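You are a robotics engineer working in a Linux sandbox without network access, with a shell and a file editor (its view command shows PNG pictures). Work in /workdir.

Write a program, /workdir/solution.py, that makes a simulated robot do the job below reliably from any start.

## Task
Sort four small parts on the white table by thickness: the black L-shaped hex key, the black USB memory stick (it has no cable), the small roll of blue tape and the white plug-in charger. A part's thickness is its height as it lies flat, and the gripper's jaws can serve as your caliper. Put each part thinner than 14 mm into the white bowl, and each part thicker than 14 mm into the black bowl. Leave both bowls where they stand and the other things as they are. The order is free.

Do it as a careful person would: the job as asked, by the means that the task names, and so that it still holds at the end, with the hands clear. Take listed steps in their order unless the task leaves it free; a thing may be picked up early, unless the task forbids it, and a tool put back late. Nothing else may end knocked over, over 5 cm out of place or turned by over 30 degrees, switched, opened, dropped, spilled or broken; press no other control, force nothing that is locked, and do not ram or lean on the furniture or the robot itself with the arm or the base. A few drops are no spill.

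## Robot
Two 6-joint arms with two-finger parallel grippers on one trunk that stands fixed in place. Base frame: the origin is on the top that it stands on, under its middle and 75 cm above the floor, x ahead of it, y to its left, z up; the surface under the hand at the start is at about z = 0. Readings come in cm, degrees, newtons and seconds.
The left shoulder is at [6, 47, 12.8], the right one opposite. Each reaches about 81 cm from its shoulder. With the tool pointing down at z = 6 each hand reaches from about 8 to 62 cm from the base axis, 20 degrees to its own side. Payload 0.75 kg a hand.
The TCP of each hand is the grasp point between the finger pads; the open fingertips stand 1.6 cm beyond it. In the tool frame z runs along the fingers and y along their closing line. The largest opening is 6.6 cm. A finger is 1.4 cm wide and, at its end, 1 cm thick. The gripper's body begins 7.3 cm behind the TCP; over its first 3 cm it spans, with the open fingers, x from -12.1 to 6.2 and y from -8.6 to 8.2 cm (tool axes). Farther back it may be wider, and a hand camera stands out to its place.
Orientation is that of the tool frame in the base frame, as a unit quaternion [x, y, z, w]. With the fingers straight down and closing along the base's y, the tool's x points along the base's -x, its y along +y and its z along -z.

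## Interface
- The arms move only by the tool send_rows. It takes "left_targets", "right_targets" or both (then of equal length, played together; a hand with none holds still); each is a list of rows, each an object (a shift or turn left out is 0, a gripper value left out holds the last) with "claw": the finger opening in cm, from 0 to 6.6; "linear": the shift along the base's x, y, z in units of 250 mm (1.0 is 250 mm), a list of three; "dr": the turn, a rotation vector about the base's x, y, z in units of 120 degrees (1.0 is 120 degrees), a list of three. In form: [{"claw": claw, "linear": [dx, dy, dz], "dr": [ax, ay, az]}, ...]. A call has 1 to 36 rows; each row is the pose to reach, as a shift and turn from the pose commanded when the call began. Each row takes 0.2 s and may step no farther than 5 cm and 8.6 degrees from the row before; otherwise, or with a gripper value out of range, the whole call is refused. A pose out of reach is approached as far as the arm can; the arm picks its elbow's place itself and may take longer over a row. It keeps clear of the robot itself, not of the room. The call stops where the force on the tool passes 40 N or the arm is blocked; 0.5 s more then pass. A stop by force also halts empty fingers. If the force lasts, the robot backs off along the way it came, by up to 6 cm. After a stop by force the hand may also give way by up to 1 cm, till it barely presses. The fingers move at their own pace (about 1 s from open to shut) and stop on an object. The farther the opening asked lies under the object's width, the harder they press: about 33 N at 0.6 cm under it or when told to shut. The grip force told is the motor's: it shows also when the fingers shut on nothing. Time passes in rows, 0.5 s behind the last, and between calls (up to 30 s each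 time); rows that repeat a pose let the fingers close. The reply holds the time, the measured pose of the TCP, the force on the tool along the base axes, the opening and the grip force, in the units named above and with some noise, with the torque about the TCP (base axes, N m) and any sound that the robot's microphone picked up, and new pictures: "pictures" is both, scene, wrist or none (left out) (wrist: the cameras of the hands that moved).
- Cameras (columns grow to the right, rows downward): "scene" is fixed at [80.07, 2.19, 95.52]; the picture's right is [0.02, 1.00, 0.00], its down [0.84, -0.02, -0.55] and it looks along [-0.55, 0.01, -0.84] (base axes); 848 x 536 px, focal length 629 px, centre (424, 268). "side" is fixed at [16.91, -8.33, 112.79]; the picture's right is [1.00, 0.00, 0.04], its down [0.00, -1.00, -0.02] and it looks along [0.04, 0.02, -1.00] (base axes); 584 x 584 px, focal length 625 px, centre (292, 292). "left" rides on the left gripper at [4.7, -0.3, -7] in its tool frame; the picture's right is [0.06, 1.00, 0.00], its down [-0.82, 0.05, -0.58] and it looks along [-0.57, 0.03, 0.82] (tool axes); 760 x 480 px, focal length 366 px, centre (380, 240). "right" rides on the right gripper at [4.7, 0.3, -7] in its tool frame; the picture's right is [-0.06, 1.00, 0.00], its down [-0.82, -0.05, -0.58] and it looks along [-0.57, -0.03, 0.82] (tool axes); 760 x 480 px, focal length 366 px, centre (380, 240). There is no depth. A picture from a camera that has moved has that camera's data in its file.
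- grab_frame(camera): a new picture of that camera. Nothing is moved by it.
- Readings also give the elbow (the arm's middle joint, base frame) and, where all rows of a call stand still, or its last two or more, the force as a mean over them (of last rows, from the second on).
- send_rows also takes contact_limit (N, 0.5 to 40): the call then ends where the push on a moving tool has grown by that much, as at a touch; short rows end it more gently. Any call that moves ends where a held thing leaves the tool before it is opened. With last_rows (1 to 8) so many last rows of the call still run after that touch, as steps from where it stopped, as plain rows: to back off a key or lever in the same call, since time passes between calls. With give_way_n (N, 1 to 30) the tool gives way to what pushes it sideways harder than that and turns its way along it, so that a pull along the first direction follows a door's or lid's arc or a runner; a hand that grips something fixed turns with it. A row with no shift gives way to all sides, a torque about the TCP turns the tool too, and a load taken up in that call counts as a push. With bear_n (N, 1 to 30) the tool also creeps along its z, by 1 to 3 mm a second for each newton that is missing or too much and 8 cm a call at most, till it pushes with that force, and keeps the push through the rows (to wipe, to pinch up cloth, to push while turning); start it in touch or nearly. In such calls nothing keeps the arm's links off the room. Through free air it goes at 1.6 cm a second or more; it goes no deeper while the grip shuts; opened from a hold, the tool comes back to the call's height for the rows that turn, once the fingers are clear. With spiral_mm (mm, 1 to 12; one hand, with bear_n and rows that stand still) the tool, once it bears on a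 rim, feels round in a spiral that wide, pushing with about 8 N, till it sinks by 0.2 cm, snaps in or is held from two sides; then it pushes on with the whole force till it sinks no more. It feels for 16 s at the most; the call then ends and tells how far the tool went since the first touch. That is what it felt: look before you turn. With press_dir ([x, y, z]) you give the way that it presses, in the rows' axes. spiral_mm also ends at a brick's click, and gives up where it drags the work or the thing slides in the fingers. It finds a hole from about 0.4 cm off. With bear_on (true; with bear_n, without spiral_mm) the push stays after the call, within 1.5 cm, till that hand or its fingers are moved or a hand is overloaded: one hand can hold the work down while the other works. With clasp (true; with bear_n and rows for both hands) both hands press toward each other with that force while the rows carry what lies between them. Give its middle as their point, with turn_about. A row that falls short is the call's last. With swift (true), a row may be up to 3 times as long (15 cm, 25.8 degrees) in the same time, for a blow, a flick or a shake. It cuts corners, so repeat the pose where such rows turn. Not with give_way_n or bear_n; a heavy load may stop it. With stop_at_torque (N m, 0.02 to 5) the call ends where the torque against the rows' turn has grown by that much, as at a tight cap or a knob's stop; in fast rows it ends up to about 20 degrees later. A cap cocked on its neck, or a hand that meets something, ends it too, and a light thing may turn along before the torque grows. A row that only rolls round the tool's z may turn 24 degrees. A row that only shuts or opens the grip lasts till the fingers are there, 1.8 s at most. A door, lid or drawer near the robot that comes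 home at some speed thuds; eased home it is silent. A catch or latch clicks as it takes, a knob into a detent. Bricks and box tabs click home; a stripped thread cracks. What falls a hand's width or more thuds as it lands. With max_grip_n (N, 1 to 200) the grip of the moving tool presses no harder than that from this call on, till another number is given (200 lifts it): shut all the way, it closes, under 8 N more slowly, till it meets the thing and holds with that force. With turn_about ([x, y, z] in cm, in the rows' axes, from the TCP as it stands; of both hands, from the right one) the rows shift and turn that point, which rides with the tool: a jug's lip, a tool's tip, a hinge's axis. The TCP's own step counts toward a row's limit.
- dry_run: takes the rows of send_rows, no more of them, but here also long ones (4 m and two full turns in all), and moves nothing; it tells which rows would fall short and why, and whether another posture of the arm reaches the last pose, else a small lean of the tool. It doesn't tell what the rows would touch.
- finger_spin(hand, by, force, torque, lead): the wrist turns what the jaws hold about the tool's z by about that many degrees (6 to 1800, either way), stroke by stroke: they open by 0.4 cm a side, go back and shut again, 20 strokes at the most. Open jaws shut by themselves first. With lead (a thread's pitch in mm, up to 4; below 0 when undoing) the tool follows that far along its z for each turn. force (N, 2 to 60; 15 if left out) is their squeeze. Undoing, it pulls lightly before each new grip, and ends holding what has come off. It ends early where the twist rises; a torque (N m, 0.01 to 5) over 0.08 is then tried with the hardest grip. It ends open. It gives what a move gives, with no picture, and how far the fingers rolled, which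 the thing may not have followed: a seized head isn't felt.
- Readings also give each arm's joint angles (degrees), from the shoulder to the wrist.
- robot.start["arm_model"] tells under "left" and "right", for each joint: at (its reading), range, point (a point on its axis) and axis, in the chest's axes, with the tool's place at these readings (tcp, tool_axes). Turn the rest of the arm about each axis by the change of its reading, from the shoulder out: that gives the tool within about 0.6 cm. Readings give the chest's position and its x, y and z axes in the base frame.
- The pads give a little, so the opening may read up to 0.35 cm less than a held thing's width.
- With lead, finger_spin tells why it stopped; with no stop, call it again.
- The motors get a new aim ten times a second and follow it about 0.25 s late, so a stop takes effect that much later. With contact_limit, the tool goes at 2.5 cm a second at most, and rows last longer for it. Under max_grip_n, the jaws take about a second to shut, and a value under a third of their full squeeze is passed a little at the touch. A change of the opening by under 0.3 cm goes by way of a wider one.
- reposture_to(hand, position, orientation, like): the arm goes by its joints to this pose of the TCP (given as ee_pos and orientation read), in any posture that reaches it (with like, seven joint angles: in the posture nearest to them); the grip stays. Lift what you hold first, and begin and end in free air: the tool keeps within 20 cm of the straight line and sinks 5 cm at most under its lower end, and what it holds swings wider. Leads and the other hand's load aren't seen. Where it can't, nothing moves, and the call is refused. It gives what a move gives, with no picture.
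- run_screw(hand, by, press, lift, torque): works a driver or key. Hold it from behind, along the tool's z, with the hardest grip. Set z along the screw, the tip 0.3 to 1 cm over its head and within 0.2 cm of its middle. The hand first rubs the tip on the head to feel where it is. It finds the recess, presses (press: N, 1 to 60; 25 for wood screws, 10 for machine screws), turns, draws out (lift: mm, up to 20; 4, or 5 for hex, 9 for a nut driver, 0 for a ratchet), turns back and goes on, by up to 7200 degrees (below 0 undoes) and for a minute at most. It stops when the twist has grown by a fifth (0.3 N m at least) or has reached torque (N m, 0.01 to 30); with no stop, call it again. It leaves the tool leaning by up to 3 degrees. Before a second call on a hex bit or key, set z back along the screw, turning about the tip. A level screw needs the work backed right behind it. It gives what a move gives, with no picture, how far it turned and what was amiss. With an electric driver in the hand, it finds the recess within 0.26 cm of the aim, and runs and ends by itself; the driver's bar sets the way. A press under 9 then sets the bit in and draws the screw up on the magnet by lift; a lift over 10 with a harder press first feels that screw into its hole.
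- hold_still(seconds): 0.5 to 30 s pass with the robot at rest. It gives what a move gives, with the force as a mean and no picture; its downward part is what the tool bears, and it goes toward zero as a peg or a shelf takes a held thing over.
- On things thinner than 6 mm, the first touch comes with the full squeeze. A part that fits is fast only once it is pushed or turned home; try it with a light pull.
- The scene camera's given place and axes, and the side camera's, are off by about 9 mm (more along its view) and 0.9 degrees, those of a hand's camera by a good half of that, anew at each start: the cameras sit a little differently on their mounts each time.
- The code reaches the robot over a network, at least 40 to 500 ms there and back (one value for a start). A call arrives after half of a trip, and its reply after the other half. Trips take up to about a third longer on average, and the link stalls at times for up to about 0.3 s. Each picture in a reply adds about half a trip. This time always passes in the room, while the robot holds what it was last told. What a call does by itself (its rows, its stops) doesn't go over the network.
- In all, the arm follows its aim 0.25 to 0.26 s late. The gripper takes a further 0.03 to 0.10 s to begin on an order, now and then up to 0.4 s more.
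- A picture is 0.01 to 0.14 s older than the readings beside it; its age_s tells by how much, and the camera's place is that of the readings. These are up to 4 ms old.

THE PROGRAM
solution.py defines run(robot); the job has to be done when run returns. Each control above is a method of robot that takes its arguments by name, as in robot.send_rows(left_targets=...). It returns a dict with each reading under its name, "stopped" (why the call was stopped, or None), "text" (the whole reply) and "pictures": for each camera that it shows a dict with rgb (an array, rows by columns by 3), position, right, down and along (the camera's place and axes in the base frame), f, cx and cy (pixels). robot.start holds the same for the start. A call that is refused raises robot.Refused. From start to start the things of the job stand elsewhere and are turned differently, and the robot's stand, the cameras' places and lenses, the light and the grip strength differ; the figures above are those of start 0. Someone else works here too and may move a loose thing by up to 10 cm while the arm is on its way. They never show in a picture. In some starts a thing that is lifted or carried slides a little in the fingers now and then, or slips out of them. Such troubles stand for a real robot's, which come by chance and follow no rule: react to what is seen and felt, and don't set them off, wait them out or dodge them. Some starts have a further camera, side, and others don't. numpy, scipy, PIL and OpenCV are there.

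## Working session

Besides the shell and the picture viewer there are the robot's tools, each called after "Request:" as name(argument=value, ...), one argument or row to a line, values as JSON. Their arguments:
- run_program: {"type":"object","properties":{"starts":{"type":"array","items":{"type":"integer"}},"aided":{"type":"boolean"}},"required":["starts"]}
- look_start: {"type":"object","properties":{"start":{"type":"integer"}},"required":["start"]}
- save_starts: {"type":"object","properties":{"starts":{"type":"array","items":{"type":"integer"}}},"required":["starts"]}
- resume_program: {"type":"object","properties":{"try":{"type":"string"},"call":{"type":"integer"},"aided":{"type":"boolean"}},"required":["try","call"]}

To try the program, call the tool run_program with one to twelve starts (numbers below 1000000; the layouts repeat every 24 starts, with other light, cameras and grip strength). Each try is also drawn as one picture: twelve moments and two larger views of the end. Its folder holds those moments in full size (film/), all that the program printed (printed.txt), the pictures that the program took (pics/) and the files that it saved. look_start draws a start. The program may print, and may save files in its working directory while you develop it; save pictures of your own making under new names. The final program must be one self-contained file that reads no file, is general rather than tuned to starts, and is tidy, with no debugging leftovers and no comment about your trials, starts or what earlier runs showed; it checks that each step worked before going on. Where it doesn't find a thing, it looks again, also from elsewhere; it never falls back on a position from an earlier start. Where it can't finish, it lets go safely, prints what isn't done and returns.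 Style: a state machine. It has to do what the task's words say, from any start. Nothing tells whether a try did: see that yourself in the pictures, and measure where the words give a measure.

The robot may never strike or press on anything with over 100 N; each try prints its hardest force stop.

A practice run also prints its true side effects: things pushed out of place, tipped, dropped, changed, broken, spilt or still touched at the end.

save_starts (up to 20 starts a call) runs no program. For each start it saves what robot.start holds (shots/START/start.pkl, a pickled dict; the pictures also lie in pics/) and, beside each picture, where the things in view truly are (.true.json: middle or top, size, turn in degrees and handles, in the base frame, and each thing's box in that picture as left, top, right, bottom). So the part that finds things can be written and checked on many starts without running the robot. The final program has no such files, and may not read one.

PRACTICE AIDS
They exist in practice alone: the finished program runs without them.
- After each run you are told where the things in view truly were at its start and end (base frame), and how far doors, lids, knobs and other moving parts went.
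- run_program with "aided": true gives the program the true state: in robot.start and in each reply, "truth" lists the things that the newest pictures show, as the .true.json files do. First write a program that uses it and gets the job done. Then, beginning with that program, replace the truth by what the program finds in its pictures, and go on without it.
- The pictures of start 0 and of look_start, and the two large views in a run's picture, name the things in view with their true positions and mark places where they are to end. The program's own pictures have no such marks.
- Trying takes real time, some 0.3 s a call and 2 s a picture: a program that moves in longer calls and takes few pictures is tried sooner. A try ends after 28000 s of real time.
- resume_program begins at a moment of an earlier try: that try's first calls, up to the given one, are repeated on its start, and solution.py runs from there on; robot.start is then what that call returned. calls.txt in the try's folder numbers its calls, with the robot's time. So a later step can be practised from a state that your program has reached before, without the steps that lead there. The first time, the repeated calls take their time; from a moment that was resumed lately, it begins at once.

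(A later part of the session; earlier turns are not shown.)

Request:
run_program(
  starts=[1000,1001,1002,1003,1004,1005,1006,1007,1008,1009,1010,1011],
  aided=false,
)

```text
start 1000: the program ran to its end; ended at 330 s after 231 calls; force stops 0; side effects: none; picture: runs/039_start1000/film.png
truly, at the start (base frame, cm): usb stick middle [18.1, -6.6, 0.5], turned 66.0 degrees; cereal bowl middle [42.6, -15.8, 3.4], turned 5.0 degrees; usb charger middle [15.2, 16.8, 1.2], turned -165.0 degrees; takeout bowl middle [52.8, 8.2, 3.5], turned -25.0 degrees; insulating tape middle [27.1, -4.1, 1.0], turned -29.0 degrees; hex key middle [15.7, -15.6, 0.3], turned 47.0 degrees; onion middle [57.0, -20.0, 3.9], turned 10.0 degrees; marker pen middle [36.0, -38.0, 0.9], turned 0.0 degrees; banana middle [44.5, 24.2, 1.6]; chilli middle [40.9, 32.8, 0.9], turned 0.0 degrees; paper cup middle [71.0, -18.0, 5.6], turned 0.0 degrees
truly, at the end (base frame, cm): usb stick middle [42.8, -15.5, 1.3], turned 44.0 degrees; cereal bowl middle [42.6, -15.8, 3.4], turned 5.0 degrees; usb charger middle [52.0, 9.6, 1.6], turned 143.0 degrees; takeout bowl middle [52.8, 8.2, 3.5], turned -25.0 degrees; insulating tape middle [51.9, 8.3, 3.8], turned 27.0 degrees; hex key middle [41.9, -15.4, 2.8], turned 47.0 degrees; potato middle [29.9, 55.9, 2.6], turned 70.0 degrees; raisin bagel middle [41.0, 44.3, 1.9]; marker pen middle [36.0, -38.0, 0.9], turned 0.0 degrees; chilli middle [40.9, 32.8, 0.9], turned 0.0 degrees; wide usb plug middle [24.6, 68.8, 0.3], turned -140.0 degrees; banana middle [44.5, 24.2, 1.6]; dinner plate middle [64.0, -40.0, 1.3], turned 0.0 degrees
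charger: 23 mm thick, for the black bowl
tape: 19 mm thick, for the black bowl
approach: the USB stick is no longer in sight
USB stick: 8 mm thick, for the white bowl
hex key: 4 mm thick, for the white bowl
all four parts are sorted

start 1001: the program ran to its end; ended at 293 s after 237 calls; force stops 0; side effects: none; picture: runs/039_start1001/film.png
truly, at the start (base frame, cm): usb stick middle [10.0, -9.2, 0.5], turned -39.0 degrees; cereal bowl middle [36.2, -16.4, 3.4], turned -88.0 degrees; usb charger middle [13.5, 22.1, 1.2], turned 180.0 degrees; takeout bowl middle [40.9, 8.2, 3.5], turned -120.0 degrees; insulating tape middle [10.1, 4.5, 1.0], turned -175.0 degrees; hex key middle [20.5, -18.5, 0.3], turned 11.0 degrees; onion middle [49.9, -20.0, 3.9], turned 10.0 degrees; banana middle [44.5, 24.2, 1.6]; marker pen middle [28.9, -38.0, 0.9], turned 0.0 degrees; chilli middle [40.9, 32.8, 0.9], turned 0.0 degrees; paper cup middle [63.9, -18.0, 5.6], turned 0.0 degrees; raisin bagel middle [41.0, 44.3, 1.9]; dinner plate middle [56.9, -40.0, 1.3], turned 0.0 degrees
truly, at the end (base frame, cm): usb stick middle [36.6, -16.1, 1.3], turned 43.0 degrees; cereal bowl middle [36.2, -16.4, 3.4], turned -88.0 degrees; usb charger middle [40.6, 8.5, 1.6], turned 130.0 degrees; takeout bowl middle [40.9, 8.2, 3.5], turned -120.0 degrees; insulating tape middle [41.4, 8.3, 3.8], turned 146.0 degrees; hex key middle [37.2, -17.3, 2.8], turned -133.0 degrees; potato middle [29.9, 55.9, 2.6], turned 70.0 degrees; marker pen middle [28.9, -38.0, 0.9], turned 0.0 degrees; raisin bagel middle [41.0, 44.3, 1.9]; chilli middle [40.9, 32.8, 0.9], turned 0.0 degrees; banana middle [44.5, 24.2, 1.6]; dinner plate middle [56.9, -40.0, 1.3],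 turned 0.0 degrees; onion middle [49.9, -20.0, 3.9], turned 10.0 degrees
charger: 24 mm thick, for the black bowl
tape: 19 mm thick, for the black bowl
USB stick: 9 mm thick, for the white bowl
approach: the hex key is no longer in sight
hex key: 5 mm thick, for the white bowl
all four parts are sorted

start 1002: the program ran to its end; ended at 319 s after 222 calls; force stops 0; side effects: none; picture: runs/039_start1002/film.png
truly, at the start (base frame, cm): usb stick middle [15.7, -13.4, 0.5], turned -168.0 degrees; cereal bowl middle [28.7, -19.0, 3.4], turned 0.0 degrees; usb charger middle [9.6, 6.4, 1.2], turned -76.0 degrees; takeout bowl middle [42.1, 4.0, 3.5], turned -173.0 degrees; insulating tape middle [20.9, -4.2, 1.0], turned -162.0 degrees; hex key middle [15.4, -35.6, 0.3], turned 58.0 degrees; banana middle [39.5, 19.2, 1.6]; chilli middle [35.9, 27.8, 0.9], turned 0.0 degrees; onion middle [43.7, -25.0, 3.9], turned 10.0 degrees; marker pen middle [22.7, -43.0, 0.9], turned 0.0 degrees; paper cup middle [57.7, -23.0, 5.6], turned 0.0 degrees
truly, at the end (base frame, cm): usb stick middle [28.3, -19.3, 1.3], turned -128.0 degrees; cereal bowl middle [28.7, -19.0, 3.4], turned 0.0 degrees; usb charger middle [42.3, 4.1, 1.6], turned -47.0 degrees; takeout bowl middle [42.1, 4.0, 3.5], turned -173.0 degrees; insulating tape middle [41.7, 5.0, 3.8], turned -146.0 degrees; hex key middle [27.6, -18.5, 3.2], turned 97.0 degrees; potato middle [24.9, 50.9, 2.6], turned 70.0 degrees; marker pen middle [22.7, -43.0, 0.9], turned 0.0 degrees; raisin bagel middle [36.0, 39.3, 1.9]; dinner plate middle [50.7, -45.0, 1.3], turned 0.0 degrees; chilli middle [35.9, 27.8, 0.9], turned 0.0 degrees; onion middle [43.7, -25.0, 3.9], turned 10.0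 degrees; banana middle [39.5, 19.2, 1.6]; long usb cable middle [48.8, 72.0, 0.2]; paper cup middle [57.7, -23.0, 5.6], turned 0.0 degrees; cross screwdriver middle [26.0, 81.0, 1.5], turned 8.0 degrees
truly, parts that move: clamp release lever turns from 0 (shut) to 20 (open) degrees: -0 at the start, -0 to -0 on the way, -0 at the end
charger: 24 mm thick, for the black bowl
tape: 19 mm thick, for the black bowl
USB stick: 8 mm thick, for the white bowl
hex key: 5 mm thick, for the white bowl
all four parts are sorted

start 1003: the program ran to its end; ended at 307 s after 256 calls; force stops 0; side effects: none; picture: runs/039_start1003/film.png
truly, at the start (base frame, cm): usb stick middle [9.5, -11.1, 0.5], turned -9.0 degrees; cereal bowl middle [17.7, -22.2, 3.4], turned -94.0 degrees; usb charger middle [23.9, 18.4, 1.2], turned 163.0 degrees; takeout bowl middle [39.2, 10.0, 3.5], turned 83.0 degrees; insulating tape middle [10.6, 6.6, 1.0], turned -133.0 degrees; hex key middle [1.2, -16.9, 0.3], turned 163.0 degrees; onion middle [42.0, -20.0, 3.9], turned 10.0 degrees; banana middle [39.5, 24.2, 1.6]; paper cup middle [56.0, -18.0, 5.6], turned 0.0 degrees; marker pen middle [21.0, -38.0, 0.9], turned 0.0 degrees; chilli middle [35.9, 32.8, 0.9], turned 0.0 degrees; dinner plate middle [49.0, -40.0, 1.3], turned 0.0 degrees
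truly, at the end (base frame, cm): usb stick middle [17.5, -22.6, 1.3], turned -115.0 degrees; cereal bowl middle [17.7, -22.2, 3.4], turned -94.0 degrees; usb charger middle [38.2, 10.8, 1.6], turned 135.0 degrees; takeout bowl middle [39.2, 10.0, 3.5], turned 83.0 degrees; insulating tape middle [39.3, 10.0, 3.8], turned -116.0 degrees; hex key middle [16.4, -21.8, 2.8], turned 66.0 degrees; raisin bagel middle [36.0, 44.3, 1.9]; potato middle [24.9, 55.9, 2.6], turned 70.0 degrees; marker pen middle [21.0, -38.0, 0.9], turned 0.0 degrees; chilli middle [35.9, 32.8, 0.9], turned 0.0 degrees; dinner plate middle [49.0, -40.0, 1.3], turned 0.0 degrees; banana middle [39.5, 24.2, 1.6]; onion middle [42.0, -20.0, 3.9], turned 10.0 degrees; paper cup middle [56.0, -18.0, 5.6], turned 0.0 degrees
charger: 23 mm thick, for the black bowl
tape: 18 mm thick, for the black bowl
USB stick: 9 mm thick, for the white bowl
hex key: 5 mm thick, for the white bowl
seize: the hex key slipped out
recover: a move ended early: stopped in row 1 (right hand): the held thing left the tool; the commanded pose is now the measured one
the hex key does not show in the white bowl
all four parts are sorted

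start 1004: the program ran to its end; ended at 339 s after 220 calls; force stops 0; side effects: none; picture: runs/039_start1004/film.png
truly, at the start (base frame, cm): usb stick middle [11.7, -0.8, 0.5], turned 112.0 degrees; cereal bowl middle [31.7, -14.0, 3.4], turned 0.0 degrees; usb charger middle [12.3, 21.8, 1.2], turned -9.0 degrees; takeout bowl middle [42.7, 6.5, 3.5], turned -62.0 degrees; insulating tape middle [19.6, 4.1, 1.0], turned -136.0 degrees; hex key middle [5.8, -20.6, 0.3], turned 130.0 degrees; onion middle [46.7, -20.0, 3.9], turned 10.0 degrees; banana middle [44.5, 24.2, 1.6]; chilli middle [40.9, 32.8, 0.9], turned 0.0 degrees; marker pen middle [25.7, -38.0, 0.9], turned 0.0 degrees; paper cup middle [60.7, -18.0, 5.6], turned 0.0 degrees; raisin bagel middle [41.0, 44.3, 1.9]; dinner plate middle [53.7, -40.0, 1.3], turned 0.0 degrees
truly, at the end (base frame, cm): usb stick middle [31.5, -13.8, 1.3], turned 47.0 degrees; cereal bowl middle [31.7, -14.0, 3.4], turned 0.0 degrees; usb charger middle [43.2, 6.0, 1.6], turned -46.0 degrees; takeout bowl middle [42.7, 6.5, 3.5], turned -62.0 degrees; insulating tape middle [42.6, 7.3, 3.8], turned -117.0 degrees; hex key middle [31.0, -14.0, 2.7], turned 59.0 degrees; potato middle [29.9, 55.9, 2.6], turned 70.0 degrees; raisin bagel middle [41.0, 44.3, 1.9]; marker pen middle [25.7, -38.0, 0.9], turned 0.0 degrees; chilli middle [40.9, 32.8, 0.9], turned 0.0 degrees; wide usb plug middle [24.6, 68.8, 0.3], turned -140.0 degrees; dinner plate middle [53.7, -40.0, 1.3], turned 0.0 degrees; banana middle [44.5, 24.2, 1.6]; onion middle [46.7, -20.0, 3.9], turned 10.0 degrees
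charger: 24 mm thick, for the black bowl
tape: 19 mm thick, for the black bowl
USB stick: 9 mm thick, for the white bowl
hex key: 5 mm thick, for the white bowl
all four parts are sorted

start 1005: the program ran to its end; ended at 247 s after 224 calls; force stops 0; side effects: none; picture: runs/039_start1005/film.png
truly, at the start (base frame, cm): usb stick middle [17.4, -20.7, 0.5], turned 53.0 degrees; cereal bowl middle [38.0, -32.2, 3.4], turned -83.0 degrees; usb charger middle [13.7, -0.4, 1.2], turned 85.0 degrees; takeout bowl middle [51.8, -5.1, 3.5], turned -143.0 degrees; insulating tape middle [9.0, -10.6, 1.0], turned 45.0 degrees; hex key middle [22.8, -35.7, 0.3], turned -179.0 degrees; potato middle [29.9, 45.9, 2.6], turned 70.0 degrees; marker pen middle [32.0, -53.6, 0.9], turned 0.0 degrees; raisin bagel middle [41.0, 34.3, 1.9]; onion middle [53.0, -35.6, 3.9], turned 10.0 degrees; chilli middle [40.9, 22.8, 0.9], turned 0.0 degrees; cross screwdriver middle [31.0, 76.0, 1.5], turned 8.0 degrees; long usb cable middle [53.8, 67.0, 0.2]
truly, at the end (base frame, cm): usb stick middle [37.9, -31.3, 1.3], turned 22.0 degrees; cereal bowl middle [38.0, -32.2, 3.4], turned -83.0 degrees; usb charger middle [50.9, -3.6, 1.6], turned 44.0 degrees; takeout bowl middle [51.6, -5.0, 3.5], turned -143.0 degrees; insulating tape middle [50.5, -5.0, 3.8], turned 0.0 degrees; hex key middle [38.8, -33.1, 3.0], turned -149.0 degrees; potato middle [29.9, 45.9, 2.6], turned 70.0 degrees; marker pen middle [32.0, -53.6, 0.9], turned 0.0 degrees; raisin bagel middle [41.0, 34.3, 1.9]; onion middle [53.0, -35.6, 3.9], turned 10.0 degrees; chilli middle [40.9, 22.8, 0.9], turned 0.0 degrees; cross screwdriver middle [31.0, 76.0, 1.5], turned 8.0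 degrees; dinner plate middle [60.0, -55.6, 1.3], turned 0.0 degrees; long usb cable middle [53.8, 67.0, 0.2]; banana middle [44.5, 14.2, 1.6]
charger: 23 mm thick, for the black bowl
tape: 18 mm thick, for the black bowl
USB stick: 8 mm thick, for the white bowl
hex key: 5 mm thick, for the white bowl
all four parts are sorted

start 1006: the program ran to its end; ended at 313 s after 213 calls; force stops 0; side effects: none; picture: runs/039_start1006/film.png
truly, at the start (base frame, cm): usb stick middle [8.8, -20.9, 0.5], turned 41.0 degrees; cereal bowl middle [35.0, -20.1, 3.4], turned 178.0 degrees; usb charger middle [19.5, 3.8, 1.2], turned -90.0 degrees; takeout bowl middle [42.5, 1.0, 3.5], turned 17.0 degrees; insulating tape middle [12.4, -4.9, 1.0], turned -134.0 degrees; hex key middle [15.9, -36.1, 0.3], turned 86.0 degrees; potato middle [29.9, 50.9, 2.6], turned 70.0 degrees; raisin bagel middle [41.0, 39.3, 1.9]; marker pen middle [28.0, -43.0, 0.9], turned 0.0 degrees; wide usb plug middle [24.6, 63.8, 0.3], turned -140.0 degrees; chilli middle [40.9, 27.8, 0.9], turned 0.0 degrees; onion middle [49.0, -25.0, 3.9], turned 10.0 degrees; banana middle [44.5, 19.2, 1.6]
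truly, at the end (base frame, cm): usb stick middle [35.3, -19.7, 1.3], turned 40.0 degrees; cereal bowl middle [35.0, -20.1, 3.4], turned 178.0 degrees; usb charger middle [43.0, -0.2, 1.6], turned -49.0 degrees; takeout bowl middle [42.5, 1.0, 3.5], turned 17.0 degrees; insulating tape middle [43.1, -0.4, 3.8], turned -109.0 degrees; hex key middle [35.6, -20.9, 2.6], turned 64.0 degrees; marker pen middle [28.0, -43.0, 0.9], turned 0.0 degrees; potato middle [29.9, 50.9, 2.6], turned 70.0 degrees; raisin bagel middle [41.0, 39.3, 1.9]; wide usb plug middle [24.6, 63.8, 0.3], turned -140.0 degrees; dinner plate middle [56.0, -45.0, 1.3], turned 0.0 degrees; chilli middle [40.9, 27.8, 0.9], turned 0.0 degrees; onion middle [49.0, -25.0, 3.9], turned 10.0 degrees; banana middle [44.5, 19.2, 1.6]
charger: 23 mm thick, for the black bowl
tape: 19 mm thick, for the black bowl
USB stick: 8 mm thick, for the white bowl
hex key: 5 mm thick, for the white bowl
all four parts are sorted

start 1007: the program ran to its end; ended at 406 s after 264 calls; force stops 0; side effects: none; picture: runs/039_start1007/film.png
truly, at the start (base frame, cm): usb stick middle [13.7, -13.7, 0.5], turned 139.0 degrees; cereal bowl middle [33.2, -24.9, 3.4], turned 7.0 degrees; usb charger middle [11.1, 1.0, 1.2], turned -154.0 degrees; takeout bowl middle [46.8, 2.7, 3.5], turned -171.0 degrees; insulating tape middle [24.1, -5.3, 1.0], turned 119.0 degrees; hex key middle [18.6, -31.9, 0.3], turned 122.0 degrees; potato middle [29.9, 55.9, 2.6], turned 70.0 degrees; marker pen middle [32.0, -41.0, 0.9], turned 0.0 degrees; raisin bagel middle [41.0, 44.3, 1.9]; chilli middle [40.9, 32.8, 0.9], turned 0.0 degrees; wide usb plug middle [24.6, 68.8, 0.3], turned -140.0 degrees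; onion middle [53.0, -23.0, 3.9], turned 10.0 degrees; banana middle [44.5, 24.2, 1.6]; dinner plate middle [60.0, -43.0, 1.3], turned 0.0 degrees
truly, at the end (base frame, cm): usb stick middle [32.9, -25.3, 1.3], turned -145.0 degrees; cereal bowl middle [33.2, -24.9, 3.4], turned 7.0 degrees; usb charger middle [45.9, 3.2, 1.6], turned 132.0 degrees; takeout bowl middle [46.8, 2.7, 3.5], turned -171.0 degrees; insulating tape middle [46.6, 2.2, 3.8], turned 107.0 degrees; hex key middle [32.9, -26.0, 2.7], turned 141.0 degrees; potato middle [29.9, 55.9, 2.6], turned 70.0 degrees; marker pen middle [32.0, -41.0, 0.9], turned 0.0 degrees; raisin bagel middle [41.0, 44.3, 1.9]; chilli middle [40.9, 32.8, 0.9], turned 0.0 degrees; wide usb plug middle [24.6, 68.8, 0.3], turned -140.0 degrees; banana middle [44.5, 24.2, 1.6]; dinner plate middle [60.0, -43.0, 1.3], turned 0.0 degrees; onion middle [53.0, -23.0, 3.9], turned 10.0 degrees
charger: 24 mm thick, for the black bowl
tape: 19 mm thick, for the black bowl
approach: the USB stick is no longer in sight
USB stick: 8 mm thick, for the white bowl
hex key: 5 mm thick, for the white bowl
seize: the hex key slipped out
recover: a move ended early: stopped in row 1 (right hand): the held thing left the tool; the commanded pose is now the measured one
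the hex key does not show in the white bowl
all four parts are sorted

start 1008: the program ran to its end; ended at 279 s after 247 calls; force stops 0; side effects: none; picture: runs/039_start1008/film.png
truly, at the start (base frame, cm): usb stick middle [12.7, -24.9, 0.5], turned -52.0 degrees; cereal bowl middle [32.3, -24.8, 3.4], turned -9.0 degrees; usb charger middle [22.4, -5.9, 1.2], turned -150.0 degrees; takeout bowl middle [46.2, -4.1, 3.5], turned 100.0 degrees; insulating tape middle [5.9, -12.7, 1.0], turned -40.0 degrees; hex key middle [17.6, -36.8, 0.3], turned -45.0 degrees; potato middle [29.9, 45.9, 2.6], turned 70.0 degrees; marker pen middle [25.7, -48.0, 0.9], turned 0.0 degrees; raisin bagel middle [41.0, 34.3, 1.9]; onion middle [46.7, -30.0, 3.9], turned 10.0 degrees; wide usb plug middle [24.6, 58.8, 0.3], turned -140.0 degrees; dinner plate middle [53.7, -50.0, 1.3], turned 0.0 degrees; chilli middle [40.9, 22.8, 0.9], turned 0.0 degrees; long usb cable middle [53.8, 67.0, 0.2]; paper cup middle [60.7, -28.0, 5.6], turned 0.0 degrees; cross screwdriver middle [31.0, 76.0, 1.5], turned 8.0 degrees
truly, at the end (base frame, cm): usb stick middle [31.6, -24.4, 1.3], turned -135.0 degrees; cereal bowl middle [32.3, -24.8, 3.4], turned -9.0 degrees; usb charger middle [45.8, -4.6, 1.6], turned -130.0 degrees; takeout bowl middle [46.2, -4.1, 3.5], turned 100.0 degrees; insulating tape middle [46.4, -4.0, 3.8], turned -102.0 degrees; hex key middle [32.7, -23.3, 2.9], turned -37.0 degrees; potato middle [29.9, 45.9, 2.6], turned 70.0 degrees; marker pen middle [25.7, -48.0, 0.9], turned 0.0 degrees; wide usb plug middle [24.6, 58.8, 0.3], turned -140.0 degrees; raisin bagel middle [41.0, 34.3, 1.9]; onion middle [46.7, -30.0, 3.9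], turned 10.0 degrees; dinner plate middle [53.7, -50.0, 1.3], turned 0.0 degrees; chilli middle [40.9, 22.8, 0.9], turned 0.0 degrees; cross screwdriver middle [31.0, 76.0, 1.5], turned 8.0 degrees; long usb cable middle [53.8, 67.0, 0.2]; paper cup middle [60.7, -28.0, 5.6], turned 0.0 degrees
charger: 23 mm thick, for the black bowl
approach: the tape is no longer in sight
tape: 19 mm thick, for the black bowl
USB stick: 9 mm thick, for the white bowl
hex key: 5 mm thick, for the white bowl
all four parts are sorted

start 1009: the program ran to its end; ended at 280 s after 224 calls; force stops 0; side effects: none; picture: runs/039_start1009/film.png
truly, at the start (base frame, cm): usb stick middle [27.0, -16.5, 0.5], turned 18.0 degrees; cereal bowl middle [43.2, -17.1, 3.4], turned -176.0 degrees; usb charger middle [27.0, 15.6, 1.2], turned -70.0 degrees; takeout bowl middle [42.4, 7.6, 3.5], turned 83.0 degrees; insulating tape middle [18.9, 2.3, 1.0], turned 136.0 degrees; hex key middle [23.3, -27.9, 0.3], turned 55.0 degrees; marker pen middle [36.0, -38.0, 0.9], turned 0.0 degrees; banana middle [44.5, 24.2, 1.6]; onion middle [57.0, -20.0, 3.9], turned 10.0 degrees; chilli middle [40.9, 32.8, 0.9], turned 0.0 degrees
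truly, at the end (base frame, cm): usb stick middle [43.5, -16.8, 1.3], turned 37.0 degrees; cereal bowl middle [43.2, -17.1, 3.4], turned -176.0 degrees; usb charger middle [42.5, 7.8, 1.6], turned -50.0 degrees; takeout bowl middle [42.4, 7.6, 3.5], turned 83.0 degrees; insulating tape middle [42.5, 8.4, 3.8], turned 155.0 degrees; hex key middle [43.1, -16.7, 2.6], turned 23.0 degrees; potato middle [29.9, 55.9, 2.6], turned 70.0 degrees; raisin bagel middle [41.0, 44.3, 1.9]; marker pen middle [36.0, -38.0, 0.9], turned 0.0 degrees; chilli middle [40.9, 32.8, 0.9], turned 0.0 degrees; wide usb plug middle [24.6, 68.8, 0.3], turned -140.0 degrees; banana middle [44.5, 24.2, 1.6]; dinner plate middle [64.0, -40.0, 1.3], turned 0.0 degrees
truly, parts that move: clamp jaw slides from -27 (shut) to 30 (open) mm: -0.8 at the start, -0.8 to -0.8 on the way, -0.8 at the end
charger: 24 mm thick, for the black bowl
tape: 19 mm thick, for the black bowl
USB stick: 8 mm thick, for the white bowl
hex key: 5 mm thick, for the white bowl
all four parts are sorted

start 1010: the program ran to its end; ended at 271 s after 219 calls; force stops 0; side effects: none; picture: runs/039_start1010/film.png
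truly, at the start (base frame, cm): usb stick middle [11.8, -1.9, 0.5], turned 73.0 degrees; cereal bowl middle [24.9, -14.2, 3.4], turned 73.0 degrees; usb charger middle [13.5, 18.6, 1.2], turned -159.0 degrees; takeout bowl middle [40.2, 8.3, 3.5], turned -3.0 degrees; insulating tape middle [10.5, 7.3, 1.0], turned -120.0 degrees; hex key middle [10.5, -19.4, 0.3], turned -91.0 degrees; banana middle [44.5, 24.2, 1.6]; onion middle [49.2, -20.0, 3.9], turned 10.0 degrees; chilli middle [40.9, 32.8, 0.9], turned 0.0 degrees; marker pen middle [28.2, -38.0, 0.9], turned 0.0 degrees; paper cup middle [63.2, -18.0, 5.6], turned 0.0 degrees; raisin bagel middle [41.0, 44.3, 1.9]; dinner plate middle [56.2, -40.0, 1.3], turned 0.0 degrees
truly, at the end (base frame, cm): usb stick middle [24.5, -13.6, 1.3], turned 68.0 degrees; cereal bowl middle [25.0, -14.1, 3.4], turned 75.0 degrees; usb charger middle [40.1, 7.8, 1.6], turned -44.0 degrees; takeout bowl middle [40.2, 8.3, 3.5], turned -3.0 degrees; insulating tape middle [40.1, 8.5, 3.8], turned -80.0 degrees; hex key middle [25.6, -14.1, 2.6], turned -117.0 degrees; potato middle [29.9, 55.9, 2.6], turned 70.0 degrees; raisin bagel middle [41.0, 44.3, 1.9]; marker pen middle [28.2, -38.0, 0.9], turned 0.0 degrees; chilli middle [40.9, 32.8, 0.9], turned 0.0 degrees; wide usb plug middle [24.6, 68.8, 0.3], turned -140.0 degrees; banana middle [44.5, 24.2, 1.6]; dinner plate middle [56.2, -40.0, 1.3], turned 0.0 degrees; onion middle [49.2, -20.0, 3.9], turned 10.0 degrees
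charger: 24 mm thick, for the black bowl
tape: 19 mm thick, for the black bowl
USB stick: 9 mm thick, for the white bowl
hex key: 5 mm thick, for the white bowl
all four parts are sorted

start 1011: the program ran to its end; ended at 295 s after 252 calls; force stops 0; side effects: none; picture: runs/039_start1011/film.png
truly, at the start (base frame, cm): usb stick middle [12.4, -19.0, 0.5], turned 71.0 degrees; cereal bowl middle [34.2, -29.0, 3.4], turned 59.0 degrees; usb charger middle [13.3, 5.2, 1.2], turned 19.0 degrees; takeout bowl middle [43.0, 7.8, 3.5], turned 14.0 degrees; insulating tape middle [24.2, 0.1, 1.0], turned -118.0 degrees; hex key middle [13.6, -27.7, 0.3], turned -150.0 degrees; raisin bagel middle [41.0, 44.3, 1.9]; marker pen middle [32.0, -41.6, 0.9], turned 0.0 degrees; potato middle [29.9, 55.9, 2.6], turned 70.0 degrees; chilli middle [40.9, 32.8, 0.9], turned 0.0 degrees; banana middle [44.5, 24.2, 1.6]; onion middle [53.0, -23.6, 3.9], turned 10.0 degrees; dinner plate middle [60.0, -43.6, 1.3], turned 0.0 degrees; wide usb plug middle [24.6, 68.8, 0.3], turned -140.0 degrees; long usb cable middle [53.8, 77.0, 0.2]; paper cup middle [67.0, -21.6, 5.6], turned 0.0 degrees
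truly, at the end (base frame, cm): usb stick middle [34.7, -29.0, 1.3], turned 36.0 degrees; cereal bowl middle [34.2, -29.0, 3.4], turned 59.0 degrees; usb charger middle [45.5, 8.7, 1.6], turned -47.0 degrees; takeout bowl middle [43.6, 8.0, 3.5], turned 16.0 degrees; insulating tape middle [43.9, 8.3, 3.7], turned -93.0 degrees; hex key middle [34.8, -29.9, 2.9], turned -149.0 degrees; marker pen middle [32.0, -41.6, 0.9], turned 0.0 degrees; potato middle [29.9, 55.9, 2.6], turned 70.0 degrees; raisin bagel middle [41.0, 44.3, 1.9]; chilli middle [40.9, 32.8, 0.9], turned 0.0 degrees; wide usb plug middle [24.6, 68.8, 0.3], turned -140.0 degrees; banana middle [44.5, 24.2, 1.6]; dinner plate middle [60.0, -43.6, 1.3], turned 0.0 degrees; onion middle [53.0, -23.6, 3.9], turned 10.0 degrees
charger: 23 mm thick, for the black bowl
tape: 18 mm thick, for the black bowl
USB stick: 9 mm thick, for the white bowl
hex key: 5 mm thick, for the white bowl
seize: the hex key slipped out
recover: a move ended early: stopped in row 1 (right hand): the held thing left the tool; the commanded pose is now the measured one
all four parts are sorted
```

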